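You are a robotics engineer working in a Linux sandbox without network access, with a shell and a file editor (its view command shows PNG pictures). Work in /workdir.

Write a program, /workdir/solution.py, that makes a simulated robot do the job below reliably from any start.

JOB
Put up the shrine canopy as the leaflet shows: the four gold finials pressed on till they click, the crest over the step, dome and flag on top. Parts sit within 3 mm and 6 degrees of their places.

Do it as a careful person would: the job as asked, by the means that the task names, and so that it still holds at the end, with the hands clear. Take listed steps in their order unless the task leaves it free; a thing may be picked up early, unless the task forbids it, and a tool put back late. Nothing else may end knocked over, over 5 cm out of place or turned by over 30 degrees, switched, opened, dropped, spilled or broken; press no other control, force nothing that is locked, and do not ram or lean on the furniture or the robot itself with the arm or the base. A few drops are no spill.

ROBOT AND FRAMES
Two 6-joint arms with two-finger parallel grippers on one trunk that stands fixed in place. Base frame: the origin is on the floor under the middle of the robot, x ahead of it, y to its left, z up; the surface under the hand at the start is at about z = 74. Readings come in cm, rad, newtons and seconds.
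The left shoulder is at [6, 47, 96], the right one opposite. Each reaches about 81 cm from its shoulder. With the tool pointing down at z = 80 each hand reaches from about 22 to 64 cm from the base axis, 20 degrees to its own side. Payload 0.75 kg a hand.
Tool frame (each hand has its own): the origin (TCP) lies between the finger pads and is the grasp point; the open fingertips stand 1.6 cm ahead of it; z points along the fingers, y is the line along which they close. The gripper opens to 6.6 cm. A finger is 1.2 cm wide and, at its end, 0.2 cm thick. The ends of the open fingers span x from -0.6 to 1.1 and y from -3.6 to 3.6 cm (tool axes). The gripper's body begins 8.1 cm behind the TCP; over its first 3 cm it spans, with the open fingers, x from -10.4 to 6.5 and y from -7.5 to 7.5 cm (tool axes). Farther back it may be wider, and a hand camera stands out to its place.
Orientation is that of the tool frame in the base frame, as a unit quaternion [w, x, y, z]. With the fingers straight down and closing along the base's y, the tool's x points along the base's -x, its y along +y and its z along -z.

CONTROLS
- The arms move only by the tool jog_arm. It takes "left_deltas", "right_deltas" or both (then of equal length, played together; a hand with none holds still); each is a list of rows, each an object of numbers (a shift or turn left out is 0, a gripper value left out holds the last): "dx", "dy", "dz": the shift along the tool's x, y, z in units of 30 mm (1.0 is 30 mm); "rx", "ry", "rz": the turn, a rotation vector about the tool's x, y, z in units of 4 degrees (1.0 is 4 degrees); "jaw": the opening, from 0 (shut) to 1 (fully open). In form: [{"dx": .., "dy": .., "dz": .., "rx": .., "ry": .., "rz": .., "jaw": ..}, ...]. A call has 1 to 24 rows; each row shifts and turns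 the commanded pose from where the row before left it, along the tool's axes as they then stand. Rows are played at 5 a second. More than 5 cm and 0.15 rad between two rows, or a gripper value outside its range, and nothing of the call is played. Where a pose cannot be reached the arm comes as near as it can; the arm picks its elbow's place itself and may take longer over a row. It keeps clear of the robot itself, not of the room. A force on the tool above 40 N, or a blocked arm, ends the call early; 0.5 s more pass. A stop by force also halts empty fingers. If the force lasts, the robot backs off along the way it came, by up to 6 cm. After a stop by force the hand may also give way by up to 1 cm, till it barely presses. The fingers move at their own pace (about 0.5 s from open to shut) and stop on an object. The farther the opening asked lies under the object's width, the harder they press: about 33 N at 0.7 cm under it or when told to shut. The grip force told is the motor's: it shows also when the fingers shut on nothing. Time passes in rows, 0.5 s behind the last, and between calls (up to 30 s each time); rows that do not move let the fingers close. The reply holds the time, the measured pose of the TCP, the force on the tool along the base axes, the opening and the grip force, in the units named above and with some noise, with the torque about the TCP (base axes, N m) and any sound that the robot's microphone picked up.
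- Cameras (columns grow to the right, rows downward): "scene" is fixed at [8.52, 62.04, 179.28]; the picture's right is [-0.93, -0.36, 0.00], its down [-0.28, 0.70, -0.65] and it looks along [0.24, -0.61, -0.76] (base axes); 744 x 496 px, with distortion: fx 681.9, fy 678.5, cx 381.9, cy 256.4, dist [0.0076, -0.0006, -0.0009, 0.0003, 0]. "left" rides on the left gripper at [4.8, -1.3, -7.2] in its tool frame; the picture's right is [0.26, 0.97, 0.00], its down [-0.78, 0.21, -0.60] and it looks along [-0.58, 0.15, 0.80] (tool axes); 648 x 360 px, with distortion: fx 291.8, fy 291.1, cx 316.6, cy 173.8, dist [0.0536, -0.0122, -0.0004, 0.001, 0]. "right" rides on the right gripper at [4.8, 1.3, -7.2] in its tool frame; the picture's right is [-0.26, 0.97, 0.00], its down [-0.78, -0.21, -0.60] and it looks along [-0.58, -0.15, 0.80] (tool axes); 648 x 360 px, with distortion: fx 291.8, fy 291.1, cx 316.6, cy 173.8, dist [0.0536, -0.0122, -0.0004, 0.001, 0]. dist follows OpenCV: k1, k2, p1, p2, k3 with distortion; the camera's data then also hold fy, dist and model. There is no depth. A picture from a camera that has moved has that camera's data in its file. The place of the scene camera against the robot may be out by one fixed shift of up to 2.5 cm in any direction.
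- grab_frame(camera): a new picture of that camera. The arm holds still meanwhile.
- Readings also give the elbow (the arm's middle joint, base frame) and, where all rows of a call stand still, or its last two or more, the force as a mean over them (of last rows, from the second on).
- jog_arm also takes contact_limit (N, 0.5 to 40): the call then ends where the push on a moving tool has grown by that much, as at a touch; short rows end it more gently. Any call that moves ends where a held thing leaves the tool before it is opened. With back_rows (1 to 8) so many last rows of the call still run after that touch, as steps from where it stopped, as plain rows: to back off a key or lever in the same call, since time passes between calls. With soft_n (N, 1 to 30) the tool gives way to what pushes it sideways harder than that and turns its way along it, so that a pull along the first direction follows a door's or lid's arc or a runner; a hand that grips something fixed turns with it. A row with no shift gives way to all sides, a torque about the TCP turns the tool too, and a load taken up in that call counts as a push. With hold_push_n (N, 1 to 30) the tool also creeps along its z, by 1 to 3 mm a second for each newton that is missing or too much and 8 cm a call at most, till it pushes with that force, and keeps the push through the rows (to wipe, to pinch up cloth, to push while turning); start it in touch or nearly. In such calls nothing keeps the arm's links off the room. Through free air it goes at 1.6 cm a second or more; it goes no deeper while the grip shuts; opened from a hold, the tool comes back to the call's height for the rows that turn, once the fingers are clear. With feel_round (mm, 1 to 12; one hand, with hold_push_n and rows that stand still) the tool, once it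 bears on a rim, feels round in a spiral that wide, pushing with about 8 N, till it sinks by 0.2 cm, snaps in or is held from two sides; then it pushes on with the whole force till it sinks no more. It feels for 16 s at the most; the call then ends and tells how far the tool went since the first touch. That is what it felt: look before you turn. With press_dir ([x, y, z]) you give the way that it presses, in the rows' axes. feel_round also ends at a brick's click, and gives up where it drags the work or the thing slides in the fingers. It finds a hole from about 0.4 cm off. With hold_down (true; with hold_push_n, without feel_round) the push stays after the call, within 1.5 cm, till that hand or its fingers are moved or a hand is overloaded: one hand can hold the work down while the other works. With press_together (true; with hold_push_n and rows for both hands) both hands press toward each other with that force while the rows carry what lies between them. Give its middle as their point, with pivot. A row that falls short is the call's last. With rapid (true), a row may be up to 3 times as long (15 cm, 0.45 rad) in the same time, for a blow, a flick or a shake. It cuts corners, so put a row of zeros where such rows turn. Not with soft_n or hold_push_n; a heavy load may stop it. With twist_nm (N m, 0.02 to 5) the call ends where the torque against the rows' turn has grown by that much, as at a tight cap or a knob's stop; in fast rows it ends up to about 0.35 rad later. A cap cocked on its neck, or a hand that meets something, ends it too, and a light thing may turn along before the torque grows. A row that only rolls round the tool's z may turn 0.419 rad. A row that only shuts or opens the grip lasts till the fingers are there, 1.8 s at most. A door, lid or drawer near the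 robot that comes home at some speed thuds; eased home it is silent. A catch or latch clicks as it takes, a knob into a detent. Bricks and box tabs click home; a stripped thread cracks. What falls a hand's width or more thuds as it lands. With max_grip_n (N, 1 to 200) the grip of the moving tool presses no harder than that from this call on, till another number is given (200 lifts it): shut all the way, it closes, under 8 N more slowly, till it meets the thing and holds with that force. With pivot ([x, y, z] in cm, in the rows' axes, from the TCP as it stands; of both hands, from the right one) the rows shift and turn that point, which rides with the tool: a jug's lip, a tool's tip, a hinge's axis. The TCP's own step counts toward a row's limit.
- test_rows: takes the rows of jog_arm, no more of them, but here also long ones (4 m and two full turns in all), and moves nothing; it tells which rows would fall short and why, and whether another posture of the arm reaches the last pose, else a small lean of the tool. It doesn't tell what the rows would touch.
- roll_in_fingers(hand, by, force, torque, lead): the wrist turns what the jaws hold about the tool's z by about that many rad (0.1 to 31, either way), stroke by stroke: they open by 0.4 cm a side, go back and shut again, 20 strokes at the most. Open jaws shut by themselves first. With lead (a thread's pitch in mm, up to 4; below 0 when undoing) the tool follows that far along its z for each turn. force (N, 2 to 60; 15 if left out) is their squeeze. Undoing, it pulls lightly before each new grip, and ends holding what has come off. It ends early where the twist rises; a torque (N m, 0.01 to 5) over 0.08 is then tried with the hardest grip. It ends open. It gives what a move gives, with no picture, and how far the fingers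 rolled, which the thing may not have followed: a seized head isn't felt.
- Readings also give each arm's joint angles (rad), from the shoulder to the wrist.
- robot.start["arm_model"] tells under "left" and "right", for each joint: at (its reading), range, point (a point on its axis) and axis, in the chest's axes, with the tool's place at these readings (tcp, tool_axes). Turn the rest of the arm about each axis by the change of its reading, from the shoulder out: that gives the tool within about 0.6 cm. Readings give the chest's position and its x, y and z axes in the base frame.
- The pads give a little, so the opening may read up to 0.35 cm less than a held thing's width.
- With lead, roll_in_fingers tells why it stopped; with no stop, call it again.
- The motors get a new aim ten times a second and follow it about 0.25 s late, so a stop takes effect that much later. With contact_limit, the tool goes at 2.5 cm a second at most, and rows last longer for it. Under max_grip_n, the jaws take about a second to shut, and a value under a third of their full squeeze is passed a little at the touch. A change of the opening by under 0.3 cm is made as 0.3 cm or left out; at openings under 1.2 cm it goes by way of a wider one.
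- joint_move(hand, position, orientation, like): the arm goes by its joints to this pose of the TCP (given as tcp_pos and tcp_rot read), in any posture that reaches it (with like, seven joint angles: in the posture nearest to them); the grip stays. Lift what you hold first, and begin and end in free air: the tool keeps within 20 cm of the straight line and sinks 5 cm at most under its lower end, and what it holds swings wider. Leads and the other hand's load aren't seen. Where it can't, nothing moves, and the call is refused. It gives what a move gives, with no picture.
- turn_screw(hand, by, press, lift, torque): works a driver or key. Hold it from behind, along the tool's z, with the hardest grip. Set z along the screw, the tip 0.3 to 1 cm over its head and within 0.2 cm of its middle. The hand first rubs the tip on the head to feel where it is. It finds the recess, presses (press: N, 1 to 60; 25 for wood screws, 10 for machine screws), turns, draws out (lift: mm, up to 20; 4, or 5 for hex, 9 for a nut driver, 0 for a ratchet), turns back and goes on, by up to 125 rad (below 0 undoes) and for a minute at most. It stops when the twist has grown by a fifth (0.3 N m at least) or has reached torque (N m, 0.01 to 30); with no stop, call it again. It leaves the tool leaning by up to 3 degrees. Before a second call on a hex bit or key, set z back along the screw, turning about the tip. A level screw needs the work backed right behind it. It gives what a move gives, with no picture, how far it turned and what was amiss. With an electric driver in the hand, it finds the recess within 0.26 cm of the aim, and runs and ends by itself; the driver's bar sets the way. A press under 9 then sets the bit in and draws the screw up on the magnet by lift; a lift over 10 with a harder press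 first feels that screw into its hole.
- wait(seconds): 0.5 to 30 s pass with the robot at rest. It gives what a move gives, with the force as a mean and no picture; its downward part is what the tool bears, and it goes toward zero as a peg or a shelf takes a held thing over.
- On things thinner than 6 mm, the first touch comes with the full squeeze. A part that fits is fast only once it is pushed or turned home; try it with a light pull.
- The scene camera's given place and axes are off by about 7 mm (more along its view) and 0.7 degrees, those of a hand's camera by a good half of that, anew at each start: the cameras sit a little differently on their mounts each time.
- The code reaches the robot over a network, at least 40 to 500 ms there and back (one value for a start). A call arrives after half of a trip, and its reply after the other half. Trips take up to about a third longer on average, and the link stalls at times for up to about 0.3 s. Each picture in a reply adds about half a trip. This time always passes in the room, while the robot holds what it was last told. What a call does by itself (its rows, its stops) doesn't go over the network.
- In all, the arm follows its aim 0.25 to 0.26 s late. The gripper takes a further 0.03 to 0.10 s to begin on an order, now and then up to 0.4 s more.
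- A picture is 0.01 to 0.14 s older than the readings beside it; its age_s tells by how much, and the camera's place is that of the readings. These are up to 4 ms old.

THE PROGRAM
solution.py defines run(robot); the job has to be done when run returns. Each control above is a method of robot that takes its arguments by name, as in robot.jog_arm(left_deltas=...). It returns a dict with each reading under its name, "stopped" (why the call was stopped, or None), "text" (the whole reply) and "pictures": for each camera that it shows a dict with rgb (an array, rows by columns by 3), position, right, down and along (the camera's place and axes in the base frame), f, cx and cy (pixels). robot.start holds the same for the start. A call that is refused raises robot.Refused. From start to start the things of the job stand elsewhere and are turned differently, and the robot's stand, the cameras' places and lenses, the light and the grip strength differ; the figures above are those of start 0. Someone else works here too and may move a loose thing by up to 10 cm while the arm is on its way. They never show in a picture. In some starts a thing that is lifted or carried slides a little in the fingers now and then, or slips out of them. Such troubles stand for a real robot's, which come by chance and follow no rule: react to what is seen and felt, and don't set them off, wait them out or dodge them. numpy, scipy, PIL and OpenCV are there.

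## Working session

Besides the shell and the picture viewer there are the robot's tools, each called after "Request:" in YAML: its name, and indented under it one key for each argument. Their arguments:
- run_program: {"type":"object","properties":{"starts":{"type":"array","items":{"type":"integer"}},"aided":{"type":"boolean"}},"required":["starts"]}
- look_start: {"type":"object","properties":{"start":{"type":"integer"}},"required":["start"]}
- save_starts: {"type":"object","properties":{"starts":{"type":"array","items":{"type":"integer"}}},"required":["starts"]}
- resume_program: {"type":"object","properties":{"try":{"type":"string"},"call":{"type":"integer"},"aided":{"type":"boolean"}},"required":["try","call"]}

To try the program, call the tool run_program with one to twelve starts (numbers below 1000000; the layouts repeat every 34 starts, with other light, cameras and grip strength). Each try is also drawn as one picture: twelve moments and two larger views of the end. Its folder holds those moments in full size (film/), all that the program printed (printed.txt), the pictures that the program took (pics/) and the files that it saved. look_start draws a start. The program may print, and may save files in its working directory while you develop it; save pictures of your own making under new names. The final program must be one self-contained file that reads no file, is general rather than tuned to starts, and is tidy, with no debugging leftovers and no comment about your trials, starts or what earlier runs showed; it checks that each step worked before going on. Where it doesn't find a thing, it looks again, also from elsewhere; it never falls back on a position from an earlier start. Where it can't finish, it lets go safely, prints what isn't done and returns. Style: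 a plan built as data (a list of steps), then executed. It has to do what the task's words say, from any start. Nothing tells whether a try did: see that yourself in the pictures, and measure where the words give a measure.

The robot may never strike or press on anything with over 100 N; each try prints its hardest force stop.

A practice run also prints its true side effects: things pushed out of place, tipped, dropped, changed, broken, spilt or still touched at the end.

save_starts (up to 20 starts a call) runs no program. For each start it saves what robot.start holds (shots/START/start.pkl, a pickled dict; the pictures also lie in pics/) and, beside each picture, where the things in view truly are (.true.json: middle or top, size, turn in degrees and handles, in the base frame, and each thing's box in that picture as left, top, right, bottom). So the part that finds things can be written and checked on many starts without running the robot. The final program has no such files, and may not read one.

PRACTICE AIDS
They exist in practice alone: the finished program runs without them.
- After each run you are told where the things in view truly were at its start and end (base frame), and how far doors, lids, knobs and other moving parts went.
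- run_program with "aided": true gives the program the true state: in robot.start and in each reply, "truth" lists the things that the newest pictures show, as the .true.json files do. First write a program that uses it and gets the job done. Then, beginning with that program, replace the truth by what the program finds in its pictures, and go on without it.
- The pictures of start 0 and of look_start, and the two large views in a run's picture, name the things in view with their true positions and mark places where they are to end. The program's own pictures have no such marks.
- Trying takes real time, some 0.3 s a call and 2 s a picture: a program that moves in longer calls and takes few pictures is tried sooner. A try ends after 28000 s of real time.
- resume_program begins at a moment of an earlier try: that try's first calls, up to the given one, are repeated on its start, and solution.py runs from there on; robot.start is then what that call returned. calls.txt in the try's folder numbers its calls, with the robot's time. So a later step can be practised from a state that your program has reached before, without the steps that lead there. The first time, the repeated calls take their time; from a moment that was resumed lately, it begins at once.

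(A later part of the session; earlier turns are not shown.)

Request:
run_program:
  starts: [120,132,133,134,135,136,137,138,139,140,141,142]
  aided: true

```text
start 120: the program ran to its end; ended at 534 s after 321 calls; force stops 0; side effects: none; picture: runs/040_start120/film.png
truly, at the start (base frame, cm): canopy plinth middle [43.3, 2.9, 75.4], turned -87.0 degrees; pillar middle [45.9, 40.9, 82.4], turned -87.0 degrees; pillar middle [46.3, 35.3, 82.4], turned -87.0 degrees; pillar middle [46.6, 29.7, 82.4], turned -87.0 degrees; pillar middle [46.9, 24.1, 82.4], turned -87.0 degrees; back screen middle [53.4, 32.9, 80.7], turned -87.0 degrees; side railing middle [38.6, 38.0, 77.2], turned -87.0 degrees; side railing middle [39.3, 26.1, 77.2], turned -87.0 degrees; canopy roof middle [50.1, -27.0, 77.7], turned -87.0 degrees; dome middle [33.7, -11.9, 77.1], turned -87.0 degrees; saffron flag middle [56.1, -9.7, 74.4], turned 81.0 degrees; crest middle [35.9, -34.3, 77.6], turned -87.0 degrees; gold finial middle [31.5, 40.0, 77.7], turned -87.0 degrees; gold finial middle [31.8, 34.4, 77.7], turned -87.0 degrees; gold finial middle [32.1, 28.9, 77.7], turned -87.0 degrees; gold finial middle [32.4, 23.3, 77.7], turned -87.0 degrees
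truly, at the end (base frame, cm): canopy plinth middle [32.8, -0.1, 75.4], turned -91.0 degrees; pillar middle [45.9, 40.9, 82.4], turned -87.0 degrees; pillar middle [46.3, 35.3, 82.4], turned -87.0 degrees; pillar middle [46.6, 29.7, 82.4], turned -87.0 degrees; pillar middle [46.9, 24.1, 82.4], turned -87.0 degrees; back screen middle [53.4, 32.9, 80.7], turned -87.0 degrees; side railing middle [38.6, 38.0, 77.2], turned -87.0 degrees; side railing middle [39.3, 26.1, 77.2], turned -87.0 degrees; canopy roof middle [50.1, -27.1, 77.7], turned -87.0 degrees; dome middle [24.7, -14.1, 76.5], turned -119.0 degrees; saffron flag middle [28.2, -48.7, 74.4], turned -98.0 degrees; crest middle [35.9, -34.3, 77.6], turned -87.0 degrees; gold finial middle [31.5, 40.0, 77.7], turned -87.0 degrees; gold finial middle [31.8, 34.4, 77.7], turned -87.0 degrees; gold finial middle [32.1, 28.9, 77.7], turned -87.0 degrees; gold finial middle [32.4, 23.3, 77.7], turned -87.0 degrees
draw the plinth within reach: the plinth is not where it was
draw the plinth within reach: the plinth has moved
draw the plinth within reach: the plinth is not where it was
draw the plinth within reach: the plinth is not where it was
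draw the plinth within reach: the plinth has moved
draw the plinth within reach: the plinth is not where it was
get the dome out of the way: no hand can reach the dome
get the dome out of the way: no hand can reach the dome
get the dome out of the way: no hand can reach the dome
get the dome out of the way: no hand can reach the dome
get the dome out of the way: no hand can reach the dome
get the dome out of the way: no hand can reach the dome
get the dome out of the way: no hand can reach the dome
get the dome out of the way: no hand can reach the dome
get the dome out of the way: no hand can reach the dome
Not done: get the dome out of the way, draw the plinth within reach, get the flag out of the way, get the dome out of the way, bring the screen within reach, back screen, put the tray back, right railing, left railing, back right pillar, back left pillar, front right pillar, front left pillar, see that the screen is still upright, roof, back right finial, press the back right finial home, front right finial, press the front right finial home, back left finial, press the back left finial home, front left finial, press the front left finial home, crest, dome, flag, look the shrine over

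start 132: the program ran to its end; ended at 992 s after 881 calls; force stops 0; side effects: none; picture: runs/040_start132/film.png
truly, at the start (base frame, cm): canopy plinth middle [49.6, 2.0, 75.4], turned -96.0 degrees; pillar middle [50.1, 41.5, 82.4], turned -78.0 degrees; pillar middle [51.3, 36.0, 82.4], turned -78.0 degrees; pillar middle [52.5, 30.5, 82.4], turned -78.0 degrees; pillar middle [53.6, 25.1, 82.4], turned -78.0 degrees; back screen middle [58.7, 34.7, 80.7], turned -78.0 degrees; side railing middle [43.3, 37.6, 77.2], turned -78.0 degrees; side railing middle [45.8, 25.8, 77.2], turned -78.0 degrees; canopy roof middle [52.0, -26.5, 77.7], turned -90.0 degrees; dome middle [42.3, -45.8, 77.1], turned -162.0 degrees; saffron flag middle [29.4, -36.9, 74.4], turned -152.0 degrees; crest middle [37.5, -33.1, 77.6], turned -90.0 degrees; gold finial middle [35.9, 38.4, 77.7], turned -78.0 degrees; gold finial middle [37.1, 33.0, 77.7], turned -78.0 degrees; gold finial middle [38.3, 27.5, 77.7], turned -78.0 degrees; gold finial middle [39.5, 22.0, 77.7], turned -78.0 degrees
truly, at the end (base frame, cm): canopy plinth middle [36.0, 0.5, 75.4], turned -89.0 degrees; pillar middle [30.7, 7.7, 83.2], turned -133.0 degrees; pillar middle [43.0, -6.8, 83.2], turned -135.0 degrees; pillar middle [31.1, -7.1, 83.2], turned -119.0 degrees; back screen middle [42.7, 0.7, 81.5], turned -89.0 degrees; side railing middle [36.6, 7.9, 78.0], turned -179.0 degrees; canopy roof middle [36.8, 0.4, 90.7], turned -88.0 degrees; dome middle [36.8, 0.4, 94.3], turned -70.0 degrees; saffron flag middle [36.9, -1.0, 99.5], turned -87.0 degrees; crest middle [30.0, 0.1, 91.6], turned -88.0 degrees; gold finial middle [43.0, -6.8, 91.7], turned -13.0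 degrees; gold finial middle [30.7, 7.7, 91.7], turned -88.0 degrees; gold finial middle [31.1, -7.2, 91.7], turned -72.0 degrees; pillar board middle [47.9, 32.4, 75.3], turned -78.0 degrees; roof board middle [47.0, -26.5, 75.0], turned -90.0 degrees
The shrine canopy is up.

start 133: the program ran to its end; ended at 1249 s after 990 calls; force stops 0; side effects: none; picture: runs/040_start133/film.png
truly, at the start (base frame, cm): canopy plinth middle [47.5, -14.9, 75.4], turned -87.0 degrees; pillar middle [50.7, 26.5, 82.4], turned -83.0 degrees; pillar middle [51.5, 20.9, 82.4], turned -83.0 degrees; pillar middle [52.2, 15.3, 82.4], turned -83.0 degrees; pillar middle [52.9, 9.8, 82.4], turned -83.0 degrees; back screen middle [58.8, 19.0, 80.7], turned -83.0 degrees; side railing middle [43.6, 23.1, 77.2], turned -83.0 degrees; side railing middle [45.2, 11.2, 77.2], turned -83.0 degrees; canopy roof middle [53.9, -42.6, 77.7], turned -97.0 degrees; dome middle [30.8, -22.6, 77.1], turned 126.0 degrees; saffron flag middle [27.1, -42.0, 74.4], turned 101.0 degrees; crest middle [38.8, -47.4, 77.6], turned -97.0 degrees; gold finial middle [36.4, 24.6, 77.7], turned -83.0 degrees; gold finial middle [37.1, 19.0, 77.7], turned -83.0 degrees; gold finial middle [37.8, 13.5, 77.7], turned -83.0 degrees; gold finial middle [38.5, 7.9, 77.7], turned -83.0 degrees
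truly, at the end (base frame, cm): canopy plinth middle [36.5, -7.5, 75.4], turned -89.0 degrees; pillar middle [43.4, -14.8, 83.2], turned -73.0 degrees; pillar middle [43.2, -0.1, 83.2], turned -116.0 degrees; pillar middle [31.6, -15.0, 83.2], turned -74.0 degrees; pillar middle [31.4, -0.3, 83.2], turned -105.0 degrees; back screen middle [43.3, -7.4, 81.5], turned -90.0 degrees; side railing middle [37.5, -14.9, 78.0], turned -179.0 degrees; side railing middle [37.3, -0.1, 78.0], turned 1.0 degrees; canopy roof middle [37.3, -7.6, 90.7], turned -89.0 degrees; dome middle [37.4, -7.6, 94.3], turned 132.0 degrees; saffron flag middle [37.5, -9.1, 99.4], turned -88.0 degrees; crest middle [30.5, -7.8, 91.6], turned -89.0 degrees; gold finial middle [31.6, -15.0, 91.7], turned -120.0 degrees; gold finial middle [43.2, -0.1, 91.7], turned -119.0 degrees; gold finial middle [43.4, -14.8, 91.7], turned -118.0 degrees; gold finial middle [31.4, -0.3, 91.7], turned 46.0 degrees
The shrine canopy is up.

start 134: the program ran to its end; ended at 1251 s after 1099 calls; force stops 0; side effects: none; picture: runs/040_start134/film.png
truly, at the start (base frame, cm): canopy plinth middle [55.6, -11.7, 75.4], turned -98.0 degrees; pillar middle [55.4, 25.0, 82.4], turned -82.0 degrees; pillar middle [56.1, 19.5, 82.4], turned -82.0 degrees; pillar middle [56.9, 13.9, 82.4], turned -82.0 degrees; pillar middle [57.7, 8.4, 82.4], turned -82.0 degrees; back screen middle [63.5, 17.7, 80.7], turned -82.0 degrees; side railing middle [48.3, 21.6, 77.2], turned -82.0 degrees; side railing middle [49.9, 9.7, 77.2], turned -82.0 degrees; canopy roof middle [53.7, -45.7, 77.7], turned -95.0 degrees; dome middle [37.0, -8.0, 77.1], turned 162.0 degrees; saffron flag middle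 [56.0, -26.3, 74.4], turned -105.0 degrees; crest middle [38.7, -51.1, 77.6], turned -95.0 degrees; gold finial middle [41.0, 23.0, 77.7], turned -82.0 degrees; gold finial middle [41.8, 17.5, 77.7], turned -82.0 degrees; gold finial middle [42.6, 11.9, 77.7], turned -82.0 degrees; gold finial middle [43.3, 6.4, 77.7], turned -82.0 degrees
truly, at the end (base frame, cm): canopy plinth middle [38.5, -9.1, 75.4], turned -90.0 degrees; pillar middle [45.3, -16.5, 83.2], turned -90.0 degrees; pillar middle [45.3, -1.7, 83.2], turned -119.0 degrees; pillar middle [33.5, -16.5, 83.2], turned -62.0 degrees; pillar middle [33.6, -1.7, 83.2], turned -105.0 degrees; back screen middle [45.3, -9.2, 81.5], turned -90.0 degrees; side railing middle [39.4, -16.6, 78.0], turned 180.0 degrees; side railing middle [39.4, -1.8, 78.0], turned 0.0 degrees; canopy roof middle [39.4, -9.1, 90.7], turned -90.0 degrees; dome middle [39.4, -9.1, 94.3], turned 158.0 degrees; saffron flag middle [39.3, -10.5, 99.4], turned -93.0 degrees; crest middle [32.7, -9.0, 91.6], turned -90.0 degrees; gold finial middle [33.5, -16.5, 91.7], turned -90.0 degrees; gold finial middle [45.3, -16.5, 91.7], turned -121.0 degrees; gold finial middle [33.6, -1.7, 91.7], turned -106.0 degrees; gold finial middle [45.3, -1.8, 91.7], turned -44.0 degrees
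left railing: the railing is not where it was
The shrine canopy is up.

start 135: the program ran to its end; ended at 1369 s after 1115 calls; force stops 0; side effects: none; picture: runs/040_start135/film.png
truly, at the start (base frame, cm): canopy plinth middle [51.1, -0.6, 75.4], turned -84.0 degrees; pillar middle [52.0, 33.8, 82.4], turned -93.0 degrees; pillar middle [51.8, 28.2, 82.4], turned -93.0 degrees; pillar middle [51.5, 22.6, 82.4], turned -93.0 degrees; pillar middle [51.2, 17.0, 82.4], turned -93.0 degrees; back screen middle [58.6, 25.0, 80.7], turned -93.0 degrees; side railing middle [44.4, 31.7, 77.2], turned -93.0 degrees; side railing middle [43.8, 19.8, 77.2], turned -93.0 degrees; canopy roof middle [52.0, -31.5, 77.7], turned -90.0 degrees; dome middle [33.7, -11.2, 76.5], turned 158.0 degrees; saffron flag middle [36.7, -53.9, 74.4], turned 30.0 degrees; crest middle [37.5, -38.1, 77.6], turned -90.0 degrees; gold finial middle [37.6, 34.5, 77.7], turned -93.0 degrees; gold finial middle [37.3, 28.9, 77.7], turned -93.0 degrees; gold finial middle [37.0, 23.3, 77.7], turned -93.0 degrees; gold finial middle [36.7, 17.7, 77.7], turned -93.0 degrees
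truly, at the end (base frame, cm): canopy plinth middle [35.3, 0.4, 75.4], turned -90.0 degrees; pillar middle [42.0, 7.8, 83.2], turned -134.0 degrees; back screen middle [42.0, 0.4, 81.5], turned -90.0 degrees; side railing middle [36.2, 7.8, 78.0], turned -180.0 degrees; canopy roof middle [36.1, 0.3, 90.7], turned -89.0 degrees; dome middle [36.1, 0.4, 94.3], turned 156.0 degrees; saffron flag middle [36.1, -1.0, 99.4], turned -87.0 degrees; crest middle [29.3, 0.2, 91.6], turned -89.0 degrees; gold finial middle [42.1, -7.0, 91.7], turned 0.0 degrees; gold finial middle [42.0, 7.8, 91.7], turned -104.0 degrees; gold finial middle [30.3, -7.1, 91.7], turned -74.0 degrees; roof board middle [47.0, -31.5, 75.0], turned -90.0 degrees; pillar board middle [47.5, 25.6, 75.3], turned -93.0 degrees
draw the plinth within reach: the plinth is not where it was
left railing: the railing does not sit in its place
The shrine canopy is up.

start 136: the program ran to its end; ended at 1062 s after 930 calls; force stops 0; side effects: none; picture: runs/040_start136/film.png
truly, at the start (base frame, cm): canopy plinth middle [39.4, -24.2, 75.4], turned -95.0 degrees; pillar middle [44.7, 16.5, 82.4], turned -77.0 degrees; pillar middle [45.9, 11.1, 82.4], turned -77.0 degrees; pillar middle [47.2, 5.6, 82.4], turned -77.0 degrees; pillar middle [48.5, 0.2, 82.4], turned -77.0 degrees; back screen middle [53.4, 9.9, 80.7], turned -77.0 degrees; side railing middle [37.9, 12.5, 77.2], turned -77.0 degrees; side railing middle [40.6, 0.8, 77.2], turned -77.0 degrees; canopy roof middle [49.4, -51.6, 77.7], turned -94.0 degrees; dome middle [58.7, -28.1, 77.1], turned -80.0 degrees; saffron flag middle [24.1, -63.6, 74.4], turned 11.0 degrees; crest middle [34.6, -57.3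, 77.6], turned -94.0 degrees; gold finial middle [30.5, 13.2, 77.7], turned -77.0 degrees; gold finial middle [31.8, 7.8, 77.7], turned -77.0 degrees; gold finial middle [33.1, 2.3, 77.7], turned -77.0 degrees; gold finial middle [34.3, -3.1, 77.7], turned -77.0 degrees
truly, at the end (base frame, cm): canopy plinth middle [32.5, -18.8, 75.4], turned -91.0 degrees; pillar middle [27.6, -11.3, 83.2], turned -137.0 degrees; pillar middle [27.3, -26.1, 83.2], turned 136.0 degrees; pillar middle [39.5, -11.6, 83.2], turned -61.0 degrees; pillar middle [39.1, -26.4, 83.2], turned -48.0 degrees; back screen middle [39.4, -19.0, 81.5], turned -91.0 degrees; side railing middle [33.7, -11.4, 78.0], turned 179.0 degrees; side railing middle [33.3, -26.2, 78.0], turned 179.0 degrees; canopy roof middle [33.4, -18.9, 90.7], turned -91.0 degrees; dome middle [33.4, -18.9, 94.3], turned -56.0 degrees; saffron flag middle [33.4, -20.2, 99.4], turned -90.0 degrees; crest middle [26.6, -18.9, 91.6], turned -91.0 degrees; gold finial middle [27.6, -11.3, 91.7], turned -74.0 degrees; gold finial middle [39.5, -11.6, 91.7], turned -91.0 degrees; gold finial middle [39.1, -26.4, 91.7], turned -107.0 degrees; gold finial middle [27.3, -26.1, 91.7], turned -167.0 degrees
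The shrine canopy is up.

start 137: the program ran to its end; ended at 1089 s after 921 calls; force stops 0; side effects: none; picture: runs/040_start137/film.png
truly, at the start (base frame, cm): canopy plinth middle [55.8, -10.7, 75.4], turned -65.0 degrees; pillar middle [55.9, 31.0, 82.4], turned -89.0 degrees; pillar middle [56.0, 25.4, 82.4], turned -89.0 degrees; pillar middle [56.1, 19.8, 82.4], turned -89.0 degrees; pillar middle [56.2, 14.2, 82.4], turned -89.0 degrees; back screen middle [63.1, 22.7, 80.7], turned -89.0 degrees; side railing middle [48.5, 28.5, 77.2], turned -89.0 degrees; side railing middle [48.6, 16.5, 77.2], turned -89.0 degrees; canopy roof middle [58.9, -38.8, 77.7], turned -84.0 degrees; dome middle [43.7, -32.3, 77.9], turned -84.0 degrees; saffron flag middle [33.1, -31.3, 74.5], turned -99.0 degrees; crest middle [45.2, -46.8, 77.6], turned -84.0 degrees; gold finial middle [41.4, 30.8, 77.7], turned -89.0 degrees; gold finial middle [41.5, 25.2, 77.7], turned -89.0 degrees; gold finial middle [41.6, 19.6, 77.7], turned -89.0 degrees; gold finial middle [41.7, 14.0, 77.7], turned -89.0 degrees
truly, at the end (base frame, cm): canopy plinth middle [41.3, -1.2, 75.4], turned -91.0 degrees; pillar middle [36.2, -8.6, 83.2], turned -120.0 degrees; pillar middle [36.4, 6.2, 83.2], turned -122.0 degrees; pillar middle [48.0, -8.8, 83.2], turned -136.0 degrees; back screen middle [48.1, -1.3, 81.5], turned -91.0 degrees; side railing middle [42.1, -8.6, 78.0], turned 179.0 degrees; canopy roof middle [42.2, -1.3, 90.7], turned -91.0 degrees; dome middle [42.2, -1.3, 94.3], turned -26.0 degrees; saffron flag middle [42.3, -2.7, 99.4], turned -90.0 degrees; crest middle [35.4, -1.1, 91.6], turned -91.0 degrees; gold finial middle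 [48.0, -8.8, 91.7], turned 74.0 degrees; gold finial middle [48.2, 6.1, 91.7], turned -75.0 degrees; gold finial middle [36.1, -8.6, 91.7], turned -45.0 degrees; roof board middle [54.0, -39.3, 75.0], turned -84.0 degrees
back screen: the left arm cannot follow a straight line there
The shrine canopy is up.

start 138: the program ran to its end; ended at 1437 s after 1011 calls; force stops 3, the hardest at 40 N; side effects: makhar flag is still touched; picture: runs/040_start138/film.png
truly, at the start (base frame, cm): canopy plinth middle [50.5, -2.7, 75.4], turned -93.0 degrees; pillar middle [56.8, 34.5, 82.4], turned -92.0 degrees; pillar middle [56.5, 28.9, 82.4], turned -92.0 degrees; pillar middle [56.3, 23.3, 82.4], turned -92.0 degrees; pillar middle [56.1, 17.7, 82.4], turned -92.0 degrees; back screen middle [63.4, 25.8, 80.7], turned -92.0 degrees; side railing middle [49.2, 32.4, 77.2], turned -92.0 degrees; side railing middle [48.7, 20.5, 77.2], turned -92.0 degrees; canopy roof middle [58.5, -33.1, 77.7], turned -98.0 degrees; dome middle [31.9, -24.7, 76.5], turned -171.0 degrees; saffron flag middle [34.3, -11.2, 74.4], turned -55.0 degrees; crest middle [43.2, -37.6, 77.6], turned -98.0 degrees; gold finial middle [42.3, 35.1, 77.7], turned -92.0 degrees; gold finial middle [42.1, 29.6, 77.7], turned -92.0 degrees; gold finial middle [41.8, 24.0, 77.7], turned -92.0 degrees; gold finial middle [41.6, 18.4, 77.7], turned -92.0 degrees
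truly, at the end (base frame, cm): canopy plinth middle [41.1, 0.4, 75.4], turned -90.0 degrees; pillar middle [36.1, -7.0, 83.2], turned -132.0 degrees; pillar middle [36.0, 7.7, 83.2], turned -135.0 degrees; pillar middle [47.9, -7.0, 83.2], turned -134.0 degrees; back screen middle [47.9, 0.4, 81.5], turned -90.0 degrees; side railing middle [41.9, -7.0, 78.0], turned 0.0 degrees; canopy roof middle [41.9, 0.3, 90.7], turned -90.0 degrees; dome middle [41.9, 0.3, 94.3], turned -25.0 degrees; saffron flag middle [61.8, 23.3, 94.0], turned -57.0 degrees; crest middle [35.1, 0.2, 91.6], turned -90.0 degrees; gold finial middle [47.9, -7.0, 91.7], turned 46.0 degrees; gold finial middle [36.0, 7.7, 91.7], turned -119.0 degrees; gold finial middle [36.1, -7.0, 91.7], turned 136.0 degrees; pillar board middle [52.4, 26.4, 75.3], turned -93.0 degrees; shrine canopy leaflet middle [82.2, -1.8, 87.3], turned -92.0 degrees
flag: stopped in row 4 (right hand): the held thing left the tool; the commanded pose is now the measured one
flag: the left arm cannot follow a straight line there
flag: the left arm cannot follow a straight line there
flag: the left arm cannot follow a straight line there
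flag: the left arm cannot follow a straight line there
flag: the left arm cannot follow a straight line there
flag: the left arm cannot follow a straight line there
flag: the left arm cannot follow a straight line there
Not done: flag, look the shrine over

start 139: the program ran to its end; ended at 1305 s after 1100 calls; force stops 8, the hardest at 40 N; side effects: none; picture: runs/040_start139/film.png
truly, at the start (base frame, cm): canopy plinth middle [56.3, -21.6, 75.4], turned -80.0 degrees; pillar middle [55.8, 17.8, 82.4], turned -87.0 degrees; pillar middle [56.0, 12.3, 82.4], turned -87.0 degrees; pillar middle [56.3, 6.7, 82.4], turned -87.0 degrees; pillar middle [56.6, 1.1, 82.4], turned -87.0 degrees; back screen middle [63.2, 9.8, 80.7], turned -87.0 degrees; side railing middle [48.4, 15.1, 77.2], turned -87.0 degrees; side railing middle [49.0, 3.1, 77.2], turned -87.0 degrees; canopy roof middle [57.5, -49.1, 77.7], turned -90.0 degrees; dome middle [35.0, -44.7, 77.1], turned -135.0 degrees; saffron flag middle [39.7, -12.7, 74.4], turned 99.0 degrees; crest middle [43.1, -55.7, 77.6], turned -90.0 degrees; gold finial middle [41.3, 17.1, 77.7], turned -87.0 degrees; gold finial middle [41.6, 11.5, 77.7], turned -87.0 degrees; gold finial middle [41.9, 5.9, 77.7], turned -87.0 degrees; gold finial middle [42.1, 0.3, 77.7], turned -87.0 degrees
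truly, at the end (base frame, cm): canopy plinth middle [40.6, -15.1, 75.4], turned -91.0 degrees; pillar middle [35.4, -22.4, 83.2], turned -170.0 degrees; pillar middle [47.4, -7.8, 83.2], turned -149.0 degrees; pillar middle [35.6, -7.7, 83.2], turned -106.0 degrees; pillar middle [47.2, -22.6, 83.2], turned -17.0 degrees; back screen middle [47.4, -15.1, 81.5], turned -91.0 degrees; side railing middle [41.4, -22.4, 78.0], turned 179.0 degrees; side railing middle [41.5, -7.7, 78.0], turned 179.0 degrees; canopy roof middle [41.4, -15.2, 90.7], turned -91.0 degrees; dome middle [41.4, -15.1, 94.3], turned -93.0 degrees; saffron flag middle [35.2, 0.3, 74.4], turned -150.0 degrees; crest middle [34.6, -15.1, 91.6], turned -91.0 degrees; gold finial middle [47.4, -7.8, 91.7], turned 166.0 degrees; gold finial middle [35.4, -22.4, 91.7], turned 44.0 degrees; gold finial middle [47.2, -22.6, 91.7], turned -76.0 degrees; roof board middle [52.5, -49.1, 75.0], turned -90.0 degrees
crest: the crest is not where it was
flag: stopped (left hand): the force on the tool passed its limit at 40 N (the readings are from after the stop); the commanded pose is now the measured one
flag: stopped (left hand): the force on the tool passed its limit at 40 N (the readings are from after the stop); the commanded pose is now the measured one
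flag: stopped (left hand): the force on the tool passed its limit at 40 N (the readings are from after the stop); the commanded pose is now the measured one
flag: stopped (left hand): the force on the tool passed its limit at 40 N (the readings are from after the stop); the commanded pose is now the measured one
flag: stopped (left hand): the force on the tool passed its limit at 40 N (the readings are from after the stop); the commanded pose is now the measured one
flag: stopped (left hand): the force on the tool passed its limit at 40 N (the readings are from after the stop); the commanded pose is now the measured one
flag: stopped (left hand): the force on the tool passed its limit at 40 N (the readings are from after the stop); the commanded pose is now the measured one
flag: stopped (left hand): the force on the tool passed its limit at 40 N (the readings are from after the stop); the commanded pose is now the measured one
Not done: flag, look the shrine over

start 140: the program ran to its end; ended at 1399 s after 976 calls; force stops 0; side effects: none; picture: runs/040_start140/film.png
truly, at the start (base frame, cm): canopy plinth middle [55.7, -0.9, 75.4], turned -102.0 degrees; pillar middle [54.2, 36.3, 82.4], turned -77.0 degrees; pillar middle [55.4, 30.8, 82.4], turned -77.0 degrees; pillar middle [56.6, 25.4, 82.4], turned -77.0 degrees; pillar middle [57.8, 19.9, 82.4], turned -77.0 degrees; back screen middle [62.8, 29.6, 80.7], turned -77.0 degrees; side railing middle [47.4, 32.3, 77.2], turned -77.0 degrees; side railing middle [50.0, 20.6, 77.2], turned -77.0 degrees; canopy roof middle [55.9, -33.6, 77.7], turned -95.0 degrees; dome middle [38.8, -7.0, 77.1], turned -20.0 degrees; saffron flag middle [71.5, -16.0, 74.4], turned 82.0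 degrees; crest middle [41.0, -39.0, 77.6], turned -95.0 degrees; gold finial middle [40.0, 33.2, 77.7], turned -77.0 degrees; gold finial middle [41.2, 27.7, 77.7], turned -77.0 degrees; gold finial middle [42.5, 22.2, 77.7], turned -77.0 degrees; gold finial middle [43.7, 16.8, 77.7], turned -77.0 degrees
truly, at the end (base frame, cm): canopy plinth middle [40.0, 0.3, 75.4], turned -90.0 degrees; pillar middle [46.8, 7.6, 83.2], turned -119.0 degrees; pillar middle [35.0, 7.6, 83.2], turned -107.0 degrees; pillar middle [46.7, -7.2, 83.2], turned -166.0 degrees; side railing middle [40.8, -7.1, 78.0], turned 0.0 degrees; canopy roof middle [40.8, 0.2, 90.7], turned -90.0 degrees; dome middle [40.8, 0.2, 94.3], turned -25.0 degrees; saffron flag middle [40.8, -1.2, 99.5], turned -89.0 degrees; crest middle [34.0, 0.3, 91.6], turned -90.0 degrees; gold finial middle [46.7, -7.2, 91.7], turned 45.0 degrees; gold finial middle [46.8, 7.6, 91.7], turned -119.0 degrees; gold finial middle [34.9, -7.1, 91.7], turned -44.0 degrees; roof board middle [51.0, -33.1, 75.0], turned -95.0 degrees
The shrine canopy is up.

start 141: the program ran to its end; ended at 1129 s after 941 calls; force stops 0; side effects: none; picture: runs/040_start141/film.png
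truly, at the start (base frame, cm): canopy plinth middle [46.1, -14.8, 75.4], turned -76.0 degrees; pillar middle [47.5, 23.7, 82.4], turned -88.0 degrees; pillar middle [47.7, 18.1, 82.4], turned -88.0 degrees; pillar middle [47.9, 12.5, 82.4], turned -88.0 degrees; pillar middle [48.1, 6.9, 82.4], turned -88.0 degrees; back screen middle [54.8, 15.6, 80.7], turned -88.0 degrees; side railing middle [40.1, 21.1, 77.2], turned -88.0 degrees; side railing middle [40.5, 9.1, 77.2], turned -88.0 degrees; canopy roof middle [49.2, -43.6, 77.7], turned -84.0 degrees; dome middle [28.8, -15.7, 77.1], turned 20.0 degrees; saffron flag middle [28.2, -49.0, 74.4], turned 50.0 degrees; crest middle [35.5, -51.8, 77.6], turned -84.0 degrees; gold finial middle [33.0, 23.2, 77.7], turned -88.0 degrees; gold finial middle [33.2, 17.6, 77.7], turned -88.0 degrees; gold finial middle [33.4, 12.0, 77.7], turned -88.0 degrees; gold finial middle [33.6, 6.4, 77.7], turned -88.0 degrees
truly, at the end (base frame, cm): canopy plinth middle [32.1, -9.1, 75.4], turned -91.0 degrees; pillar middle [27.0, -16.4, 83.2], turned -149.0 degrees; pillar middle [27.3, -1.6, 83.2], turned -105.0 degrees; pillar middle [38.7, -16.6, 83.2], turned 133.0 degrees; back screen middle [38.9, -9.3, 81.5], turned -91.0 degrees; side railing middle [32.8, -16.5, 78.0], turned 179.0 degrees; canopy roof middle [33.0, -9.2, 90.7], turned -91.0 degrees; dome middle [33.0, -9.1, 94.3], turned 38.0 degrees; saffron flag middle [33.0, -10.6, 99.4], turned -92.0 degrees; crest middle [26.2, -9.1, 91.6], turned -91.0 degrees; gold finial middle [27.0, -16.4, 91.7], turned -106.0 degrees; gold finial middle [39.1, -1.9, 91.7], turned -60.0 degrees; gold finial middle [38.7, -16.6, 91.7], turned -76.0 degrees; gold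 finial middle [27.3, -1.6, 91.7], turned 58.0 degrees; roof board middle [44.2, -44.2, 75.0], turned -84.0 degrees
The shrine canopy is up.

start 142: the program ran to its end; ended at 1184 s after 992 calls; force stops 0; side effects: none; picture: runs/040_start142/film.png
truly, at the start (base frame, cm): canopy plinth middle [51.2, 2.8, 75.4], turned -90.0 degrees; pillar middle [51.4, 38.6, 82.4], turned -92.0 degrees; pillar middle [51.2, 33.0, 82.4], turned -92.0 degrees; pillar middle [51.0, 27.4, 82.4], turned -92.0 degrees; pillar middle [50.8, 21.8, 82.4], turned -92.0 degrees; back screen middle [58.1, 29.9, 80.7], turned -92.0 degrees; side railing middle [43.8, 36.5, 77.2], turned -92.0 degrees; side railing middle [43.4, 24.5, 77.2], turned -92.0 degrees; canopy roof middle [53.1, -26.5, 77.7], turned -90.0 degrees; dome middle [41.2, -6.3, 76.5], turned -100.0 degrees; saffron flag middle [32.3, 12.2, 74.4], turned 55.0 degrees; crest middle [38.7, -33.3, 77.6], turned -90.0 degrees; gold finial middle [36.9, 39.1, 77.7], turned -92.0 degrees; gold finial middle [36.7, 33.6, 77.7], turned -92.0 degrees; gold finial middle [36.5, 28.0, 77.7], turned -92.0 degrees; gold finial middle [36.3, 22.4, 77.7], turned -92.0 degrees
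truly, at the end (base frame, cm): canopy plinth middle [35.8, 0.2, 75.4], turned -89.0 degrees; pillar middle [30.9, -7.4, 83.2], turned -149.0 degrees; pillar middle [30.7, 7.4, 83.2], turned -135.0 degrees; pillar middle [42.7, -7.2, 83.2], turned -147.0 degrees; pillar middle [42.5, 7.6, 83.2], turned -141.0 degrees; side railing middle [36.8, -7.2, 78.0], turned 1.0 degrees; side railing middle [36.7, 7.6, 78.0], turned -179.0 degrees; canopy roof middle [36.7, 0.1, 90.7], turned -89.0 degrees; dome middle [36.7, 0.0, 94.3], turned 128.0 degrees; saffron flag middle [36.7, -1.4, 99.4], turned -91.0 degrees; crest middle [29.8, -0.1, 91.6], turned -89.0 degrees; gold finial middle [42.5, 7.6, 91.7], turned -118.0 degrees; gold finial middle [30.7, 7.4, 91.7], turned -134.0 degrees; gold finial middle [42.7, -7.2, 91.7], turned 121.0 degrees; gold finial middle [30.9, -7.4, 91.7], turned -163.0 degrees; pillar board middle [47.1, 30.4, 75.3], turned -92.0 degrees
The shrine canopy is up.
```

```bash
cd /workdir && python3 dev/sum.py 040 | grep "##" | cut -c1-120; cut -c1-180 runs/040_start120/log.txt | grep -v "close [25]" | head -70
```

```text
## 040_start120 321 END t 533.6 cpu 174 bad,flagyaw (['pillar[-17.   18.7  -0.8]', 'pillar[-17.    6.9  -0.8]', 'pillar[
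## 040_start132 881 END t 992.2 cpu 176 bad,flagyaw (['crest[ 0.3 -0.1  0. ]'], 2.0)
## 040_start133 990 END t 1248.4 cpu 206 bad,flagyaw (['flag[0.3 0.1 0. ]'], 1.0)
## 040_start134 1099 END t 1250.9 cpu 213 bad,flagyaw ([], -3.0)
## 040_start135 1115 END t 1368.8 cpu 222 bad,flagyaw ([], 3.0)
## 040_start136 930 END t 1061.5 cpu 195 bad,flagyaw ([], 1.0)
## 040_start137 921 END t 1088.6 cpu 187 bad,flagyaw (['railing[-14.7  -0.    0. ]'], 1.0)
## 040_start138 1011 END t 1436.7 cpu 189 bad,flagyaw (['flag[-24.2  19.9  -5.1]'], 33.0)
## 040_start139 1100 END t 1305.4 cpu 221 bad,flagyaw (['flag[-16.7  -6.6 -25. ]'], -59.0)
## 040_start140 976 END t 1398.7 cpu 200 bad,flagyaw ([], 1.0)
## 040_start141 941 END t 1129.2 cpu 209 bad,flagyaw ([], -1.0)
## 040_start142 992 END t 1183.8 cpu 199 bad,flagyaw ([], -2.0)
   0 == find the parts t 0.0 cpu 1
  72    confirm flag True 86/95 [ 53.77 -10.23  74.85] rel None
  85    confirm dome True 31/60 [ 48.66 -27.11  79.19] rel None
  85 == get the flag out of the way t 146.4 cpu 54
  85 [('parts tray', array([42.11, 31.74, 74.04]), -87), ('roof tray', array([ 45.03, -26.93,  74.05]), -87), ('plinth', array([43.97,  3.36, 74.  ]), -87), ('dome', array([ 48.66,
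  85 == get the dome out of the way t 146.4 cpu 96
  85 == draw the plinth within reach t 146.4 cpu 98
  85    draw plinth
  94 !! TROUBLE the plinth is not where it was | draw_plinth new draw lay_hold reach_for _ins insist
 102    confirm plinth True 110/141 [43.3   1.85 73.99] rel None
 102    draw plinth
 113 !! TROUBLE the plinth has moved | draw_plinth new draw lay_hold reach_for
 113    draw plinth
 126       close 0 True [0.02 0.04 0.01] [1.6, -1.7, 4.7]
 128 !! TROUBLE the plinth is not where it was | draw_plinth new draw lay_hold grip
 137    confirm plinth True 91/115 [43.33  2.07 73.92] rel None
 137 flag right 232 120.0 [-0.26  0.96  0.08]
 150       close 0 True [-0.16  0.31  0.06] [-3.5, 0.1, 7.3]
 154    set_down right
 168    confirm flag True 87/99 [ 30.47 -47.5   74.86] rel None
 168    draw plinth
 180       close 0 True [-0.06  0.09 -0.06] [2.1, -3.3, 4.2]
 182 !! TROUBLE the plinth is not where it was | draw_plinth new draw lay_hold grip
 191    confirm plinth True 102/120 [43.25  1.92 73.94] rel None
 191    draw plinth
 202 !! TROUBLE the plinth has moved | draw_plinth new draw lay_hold reach_for
 202    draw plinth
 215       close 0 True [-0.01 -0.04 -0.04] [2.4, -2.4, 3.8]
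 217 !! TROUBLE the plinth is not where it was | draw_plinth new draw lay_hold grip
 226    confirm plinth True 112/139 [44.02  3.26 73.91] rel None
 226    draw plinth
 239       close 0 True [ 0.07 -0.08 -0.01] [-11.7, -12.6, 3.1]
 243    insist [('plinth', '49/52 150/193', array([ 40.68,   0.59,  73.98,  -0.26,  -0.38, -89.14]))]
 246    insist [('plinth', '52/54 112/150', array([ 37.  ,  -1.22,  74.04,  -0.12,  -0.25, -90.9 ]))]
 249    insist [('plinth', '54/59 118/127', array([ 33.7 ,  -1.62,  74.  ,  -0.32,  -0.12, -91.56]))]
 252    insist [('plinth', '49/57 146/157', array([ 32.84,  -1.37,  74.03,  -0.23,  -0.12, -91.2 ]))]
 255    insist [('plinth', '46/52 146/159', array([ 32.78,  -1.32,  74.02,  -0.21,  -0.18, -91.06]))]
 258    insist [('plinth', '50/57 147/156', array([ 32.78,  -1.28,  74.02,  -0.22,  -0.02, -90.73]))]
 263 == get the flag out of the way t 430.0 cpu 129
 263 == get the dome out of the way t 430.0 cpu 130
 271    confirm roof True 144/154 [ 49.95 -26.68  76.07] rel None
 271    pull_nearer dome
 271 !! TROUBLE no hand can reach the dome | clear_way take new pull_nearer
 277    confirm roof True 142/154 [ 49.95 -26.69  76.08] rel None
 277    pull_nearer dome
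 277 !! TROUBLE no hand can reach the dome | clear_way take new pull_nearer
 283    confirm roof True 139/149 [ 49.95 -26.69  76.08] rel None
 283    pull_nearer dome
 283 !! TROUBLE no hand can reach the dome | clear_way take new pull_nearer
 289    confirm roof True 137/151 [ 49.94 -26.7   76.08] rel None
 289    pull_nearer dome
 289 !! TROUBLE no hand can reach the dome | clear_way take new pull_nearer
 295    confirm roof True 138/147 [ 49.94 -26.7   76.09] rel None
 295    pull_nearer dome
 295 !! TROUBLE no hand can reach the dome | clear_way take new pull_nearer
 301    confirm roof True 136/144 [ 49.94 -26.7   76.09] rel None
 301    pull_nearer dome
 301 !! TROUBLE no hand can reach the dome | clear_way take new pull_nearer
 307    confirm roof True 135/145 [ 49.94 -26.71  76.09] rel None
 307    pull_nearer dome
 307 !! TROUBLE no hand can reach the dome | clear_way take new pull_nearer
 313    confirm roof True 133/145 [ 49.94 -26.71  76.09] rel None
 313    pull_nearer dome
 313 !! TROUBLE no hand can reach the dome | clear_way take new pull_nearer
 319    confirm roof True 136/144 [ 49.94 -26.71  76.09] rel None
 319    pull_nearer dome
 319 !! TROUBLE no hand can reach the dome | clear_way take new pull_nearer
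 321 END t 533.6 cpu 174
```

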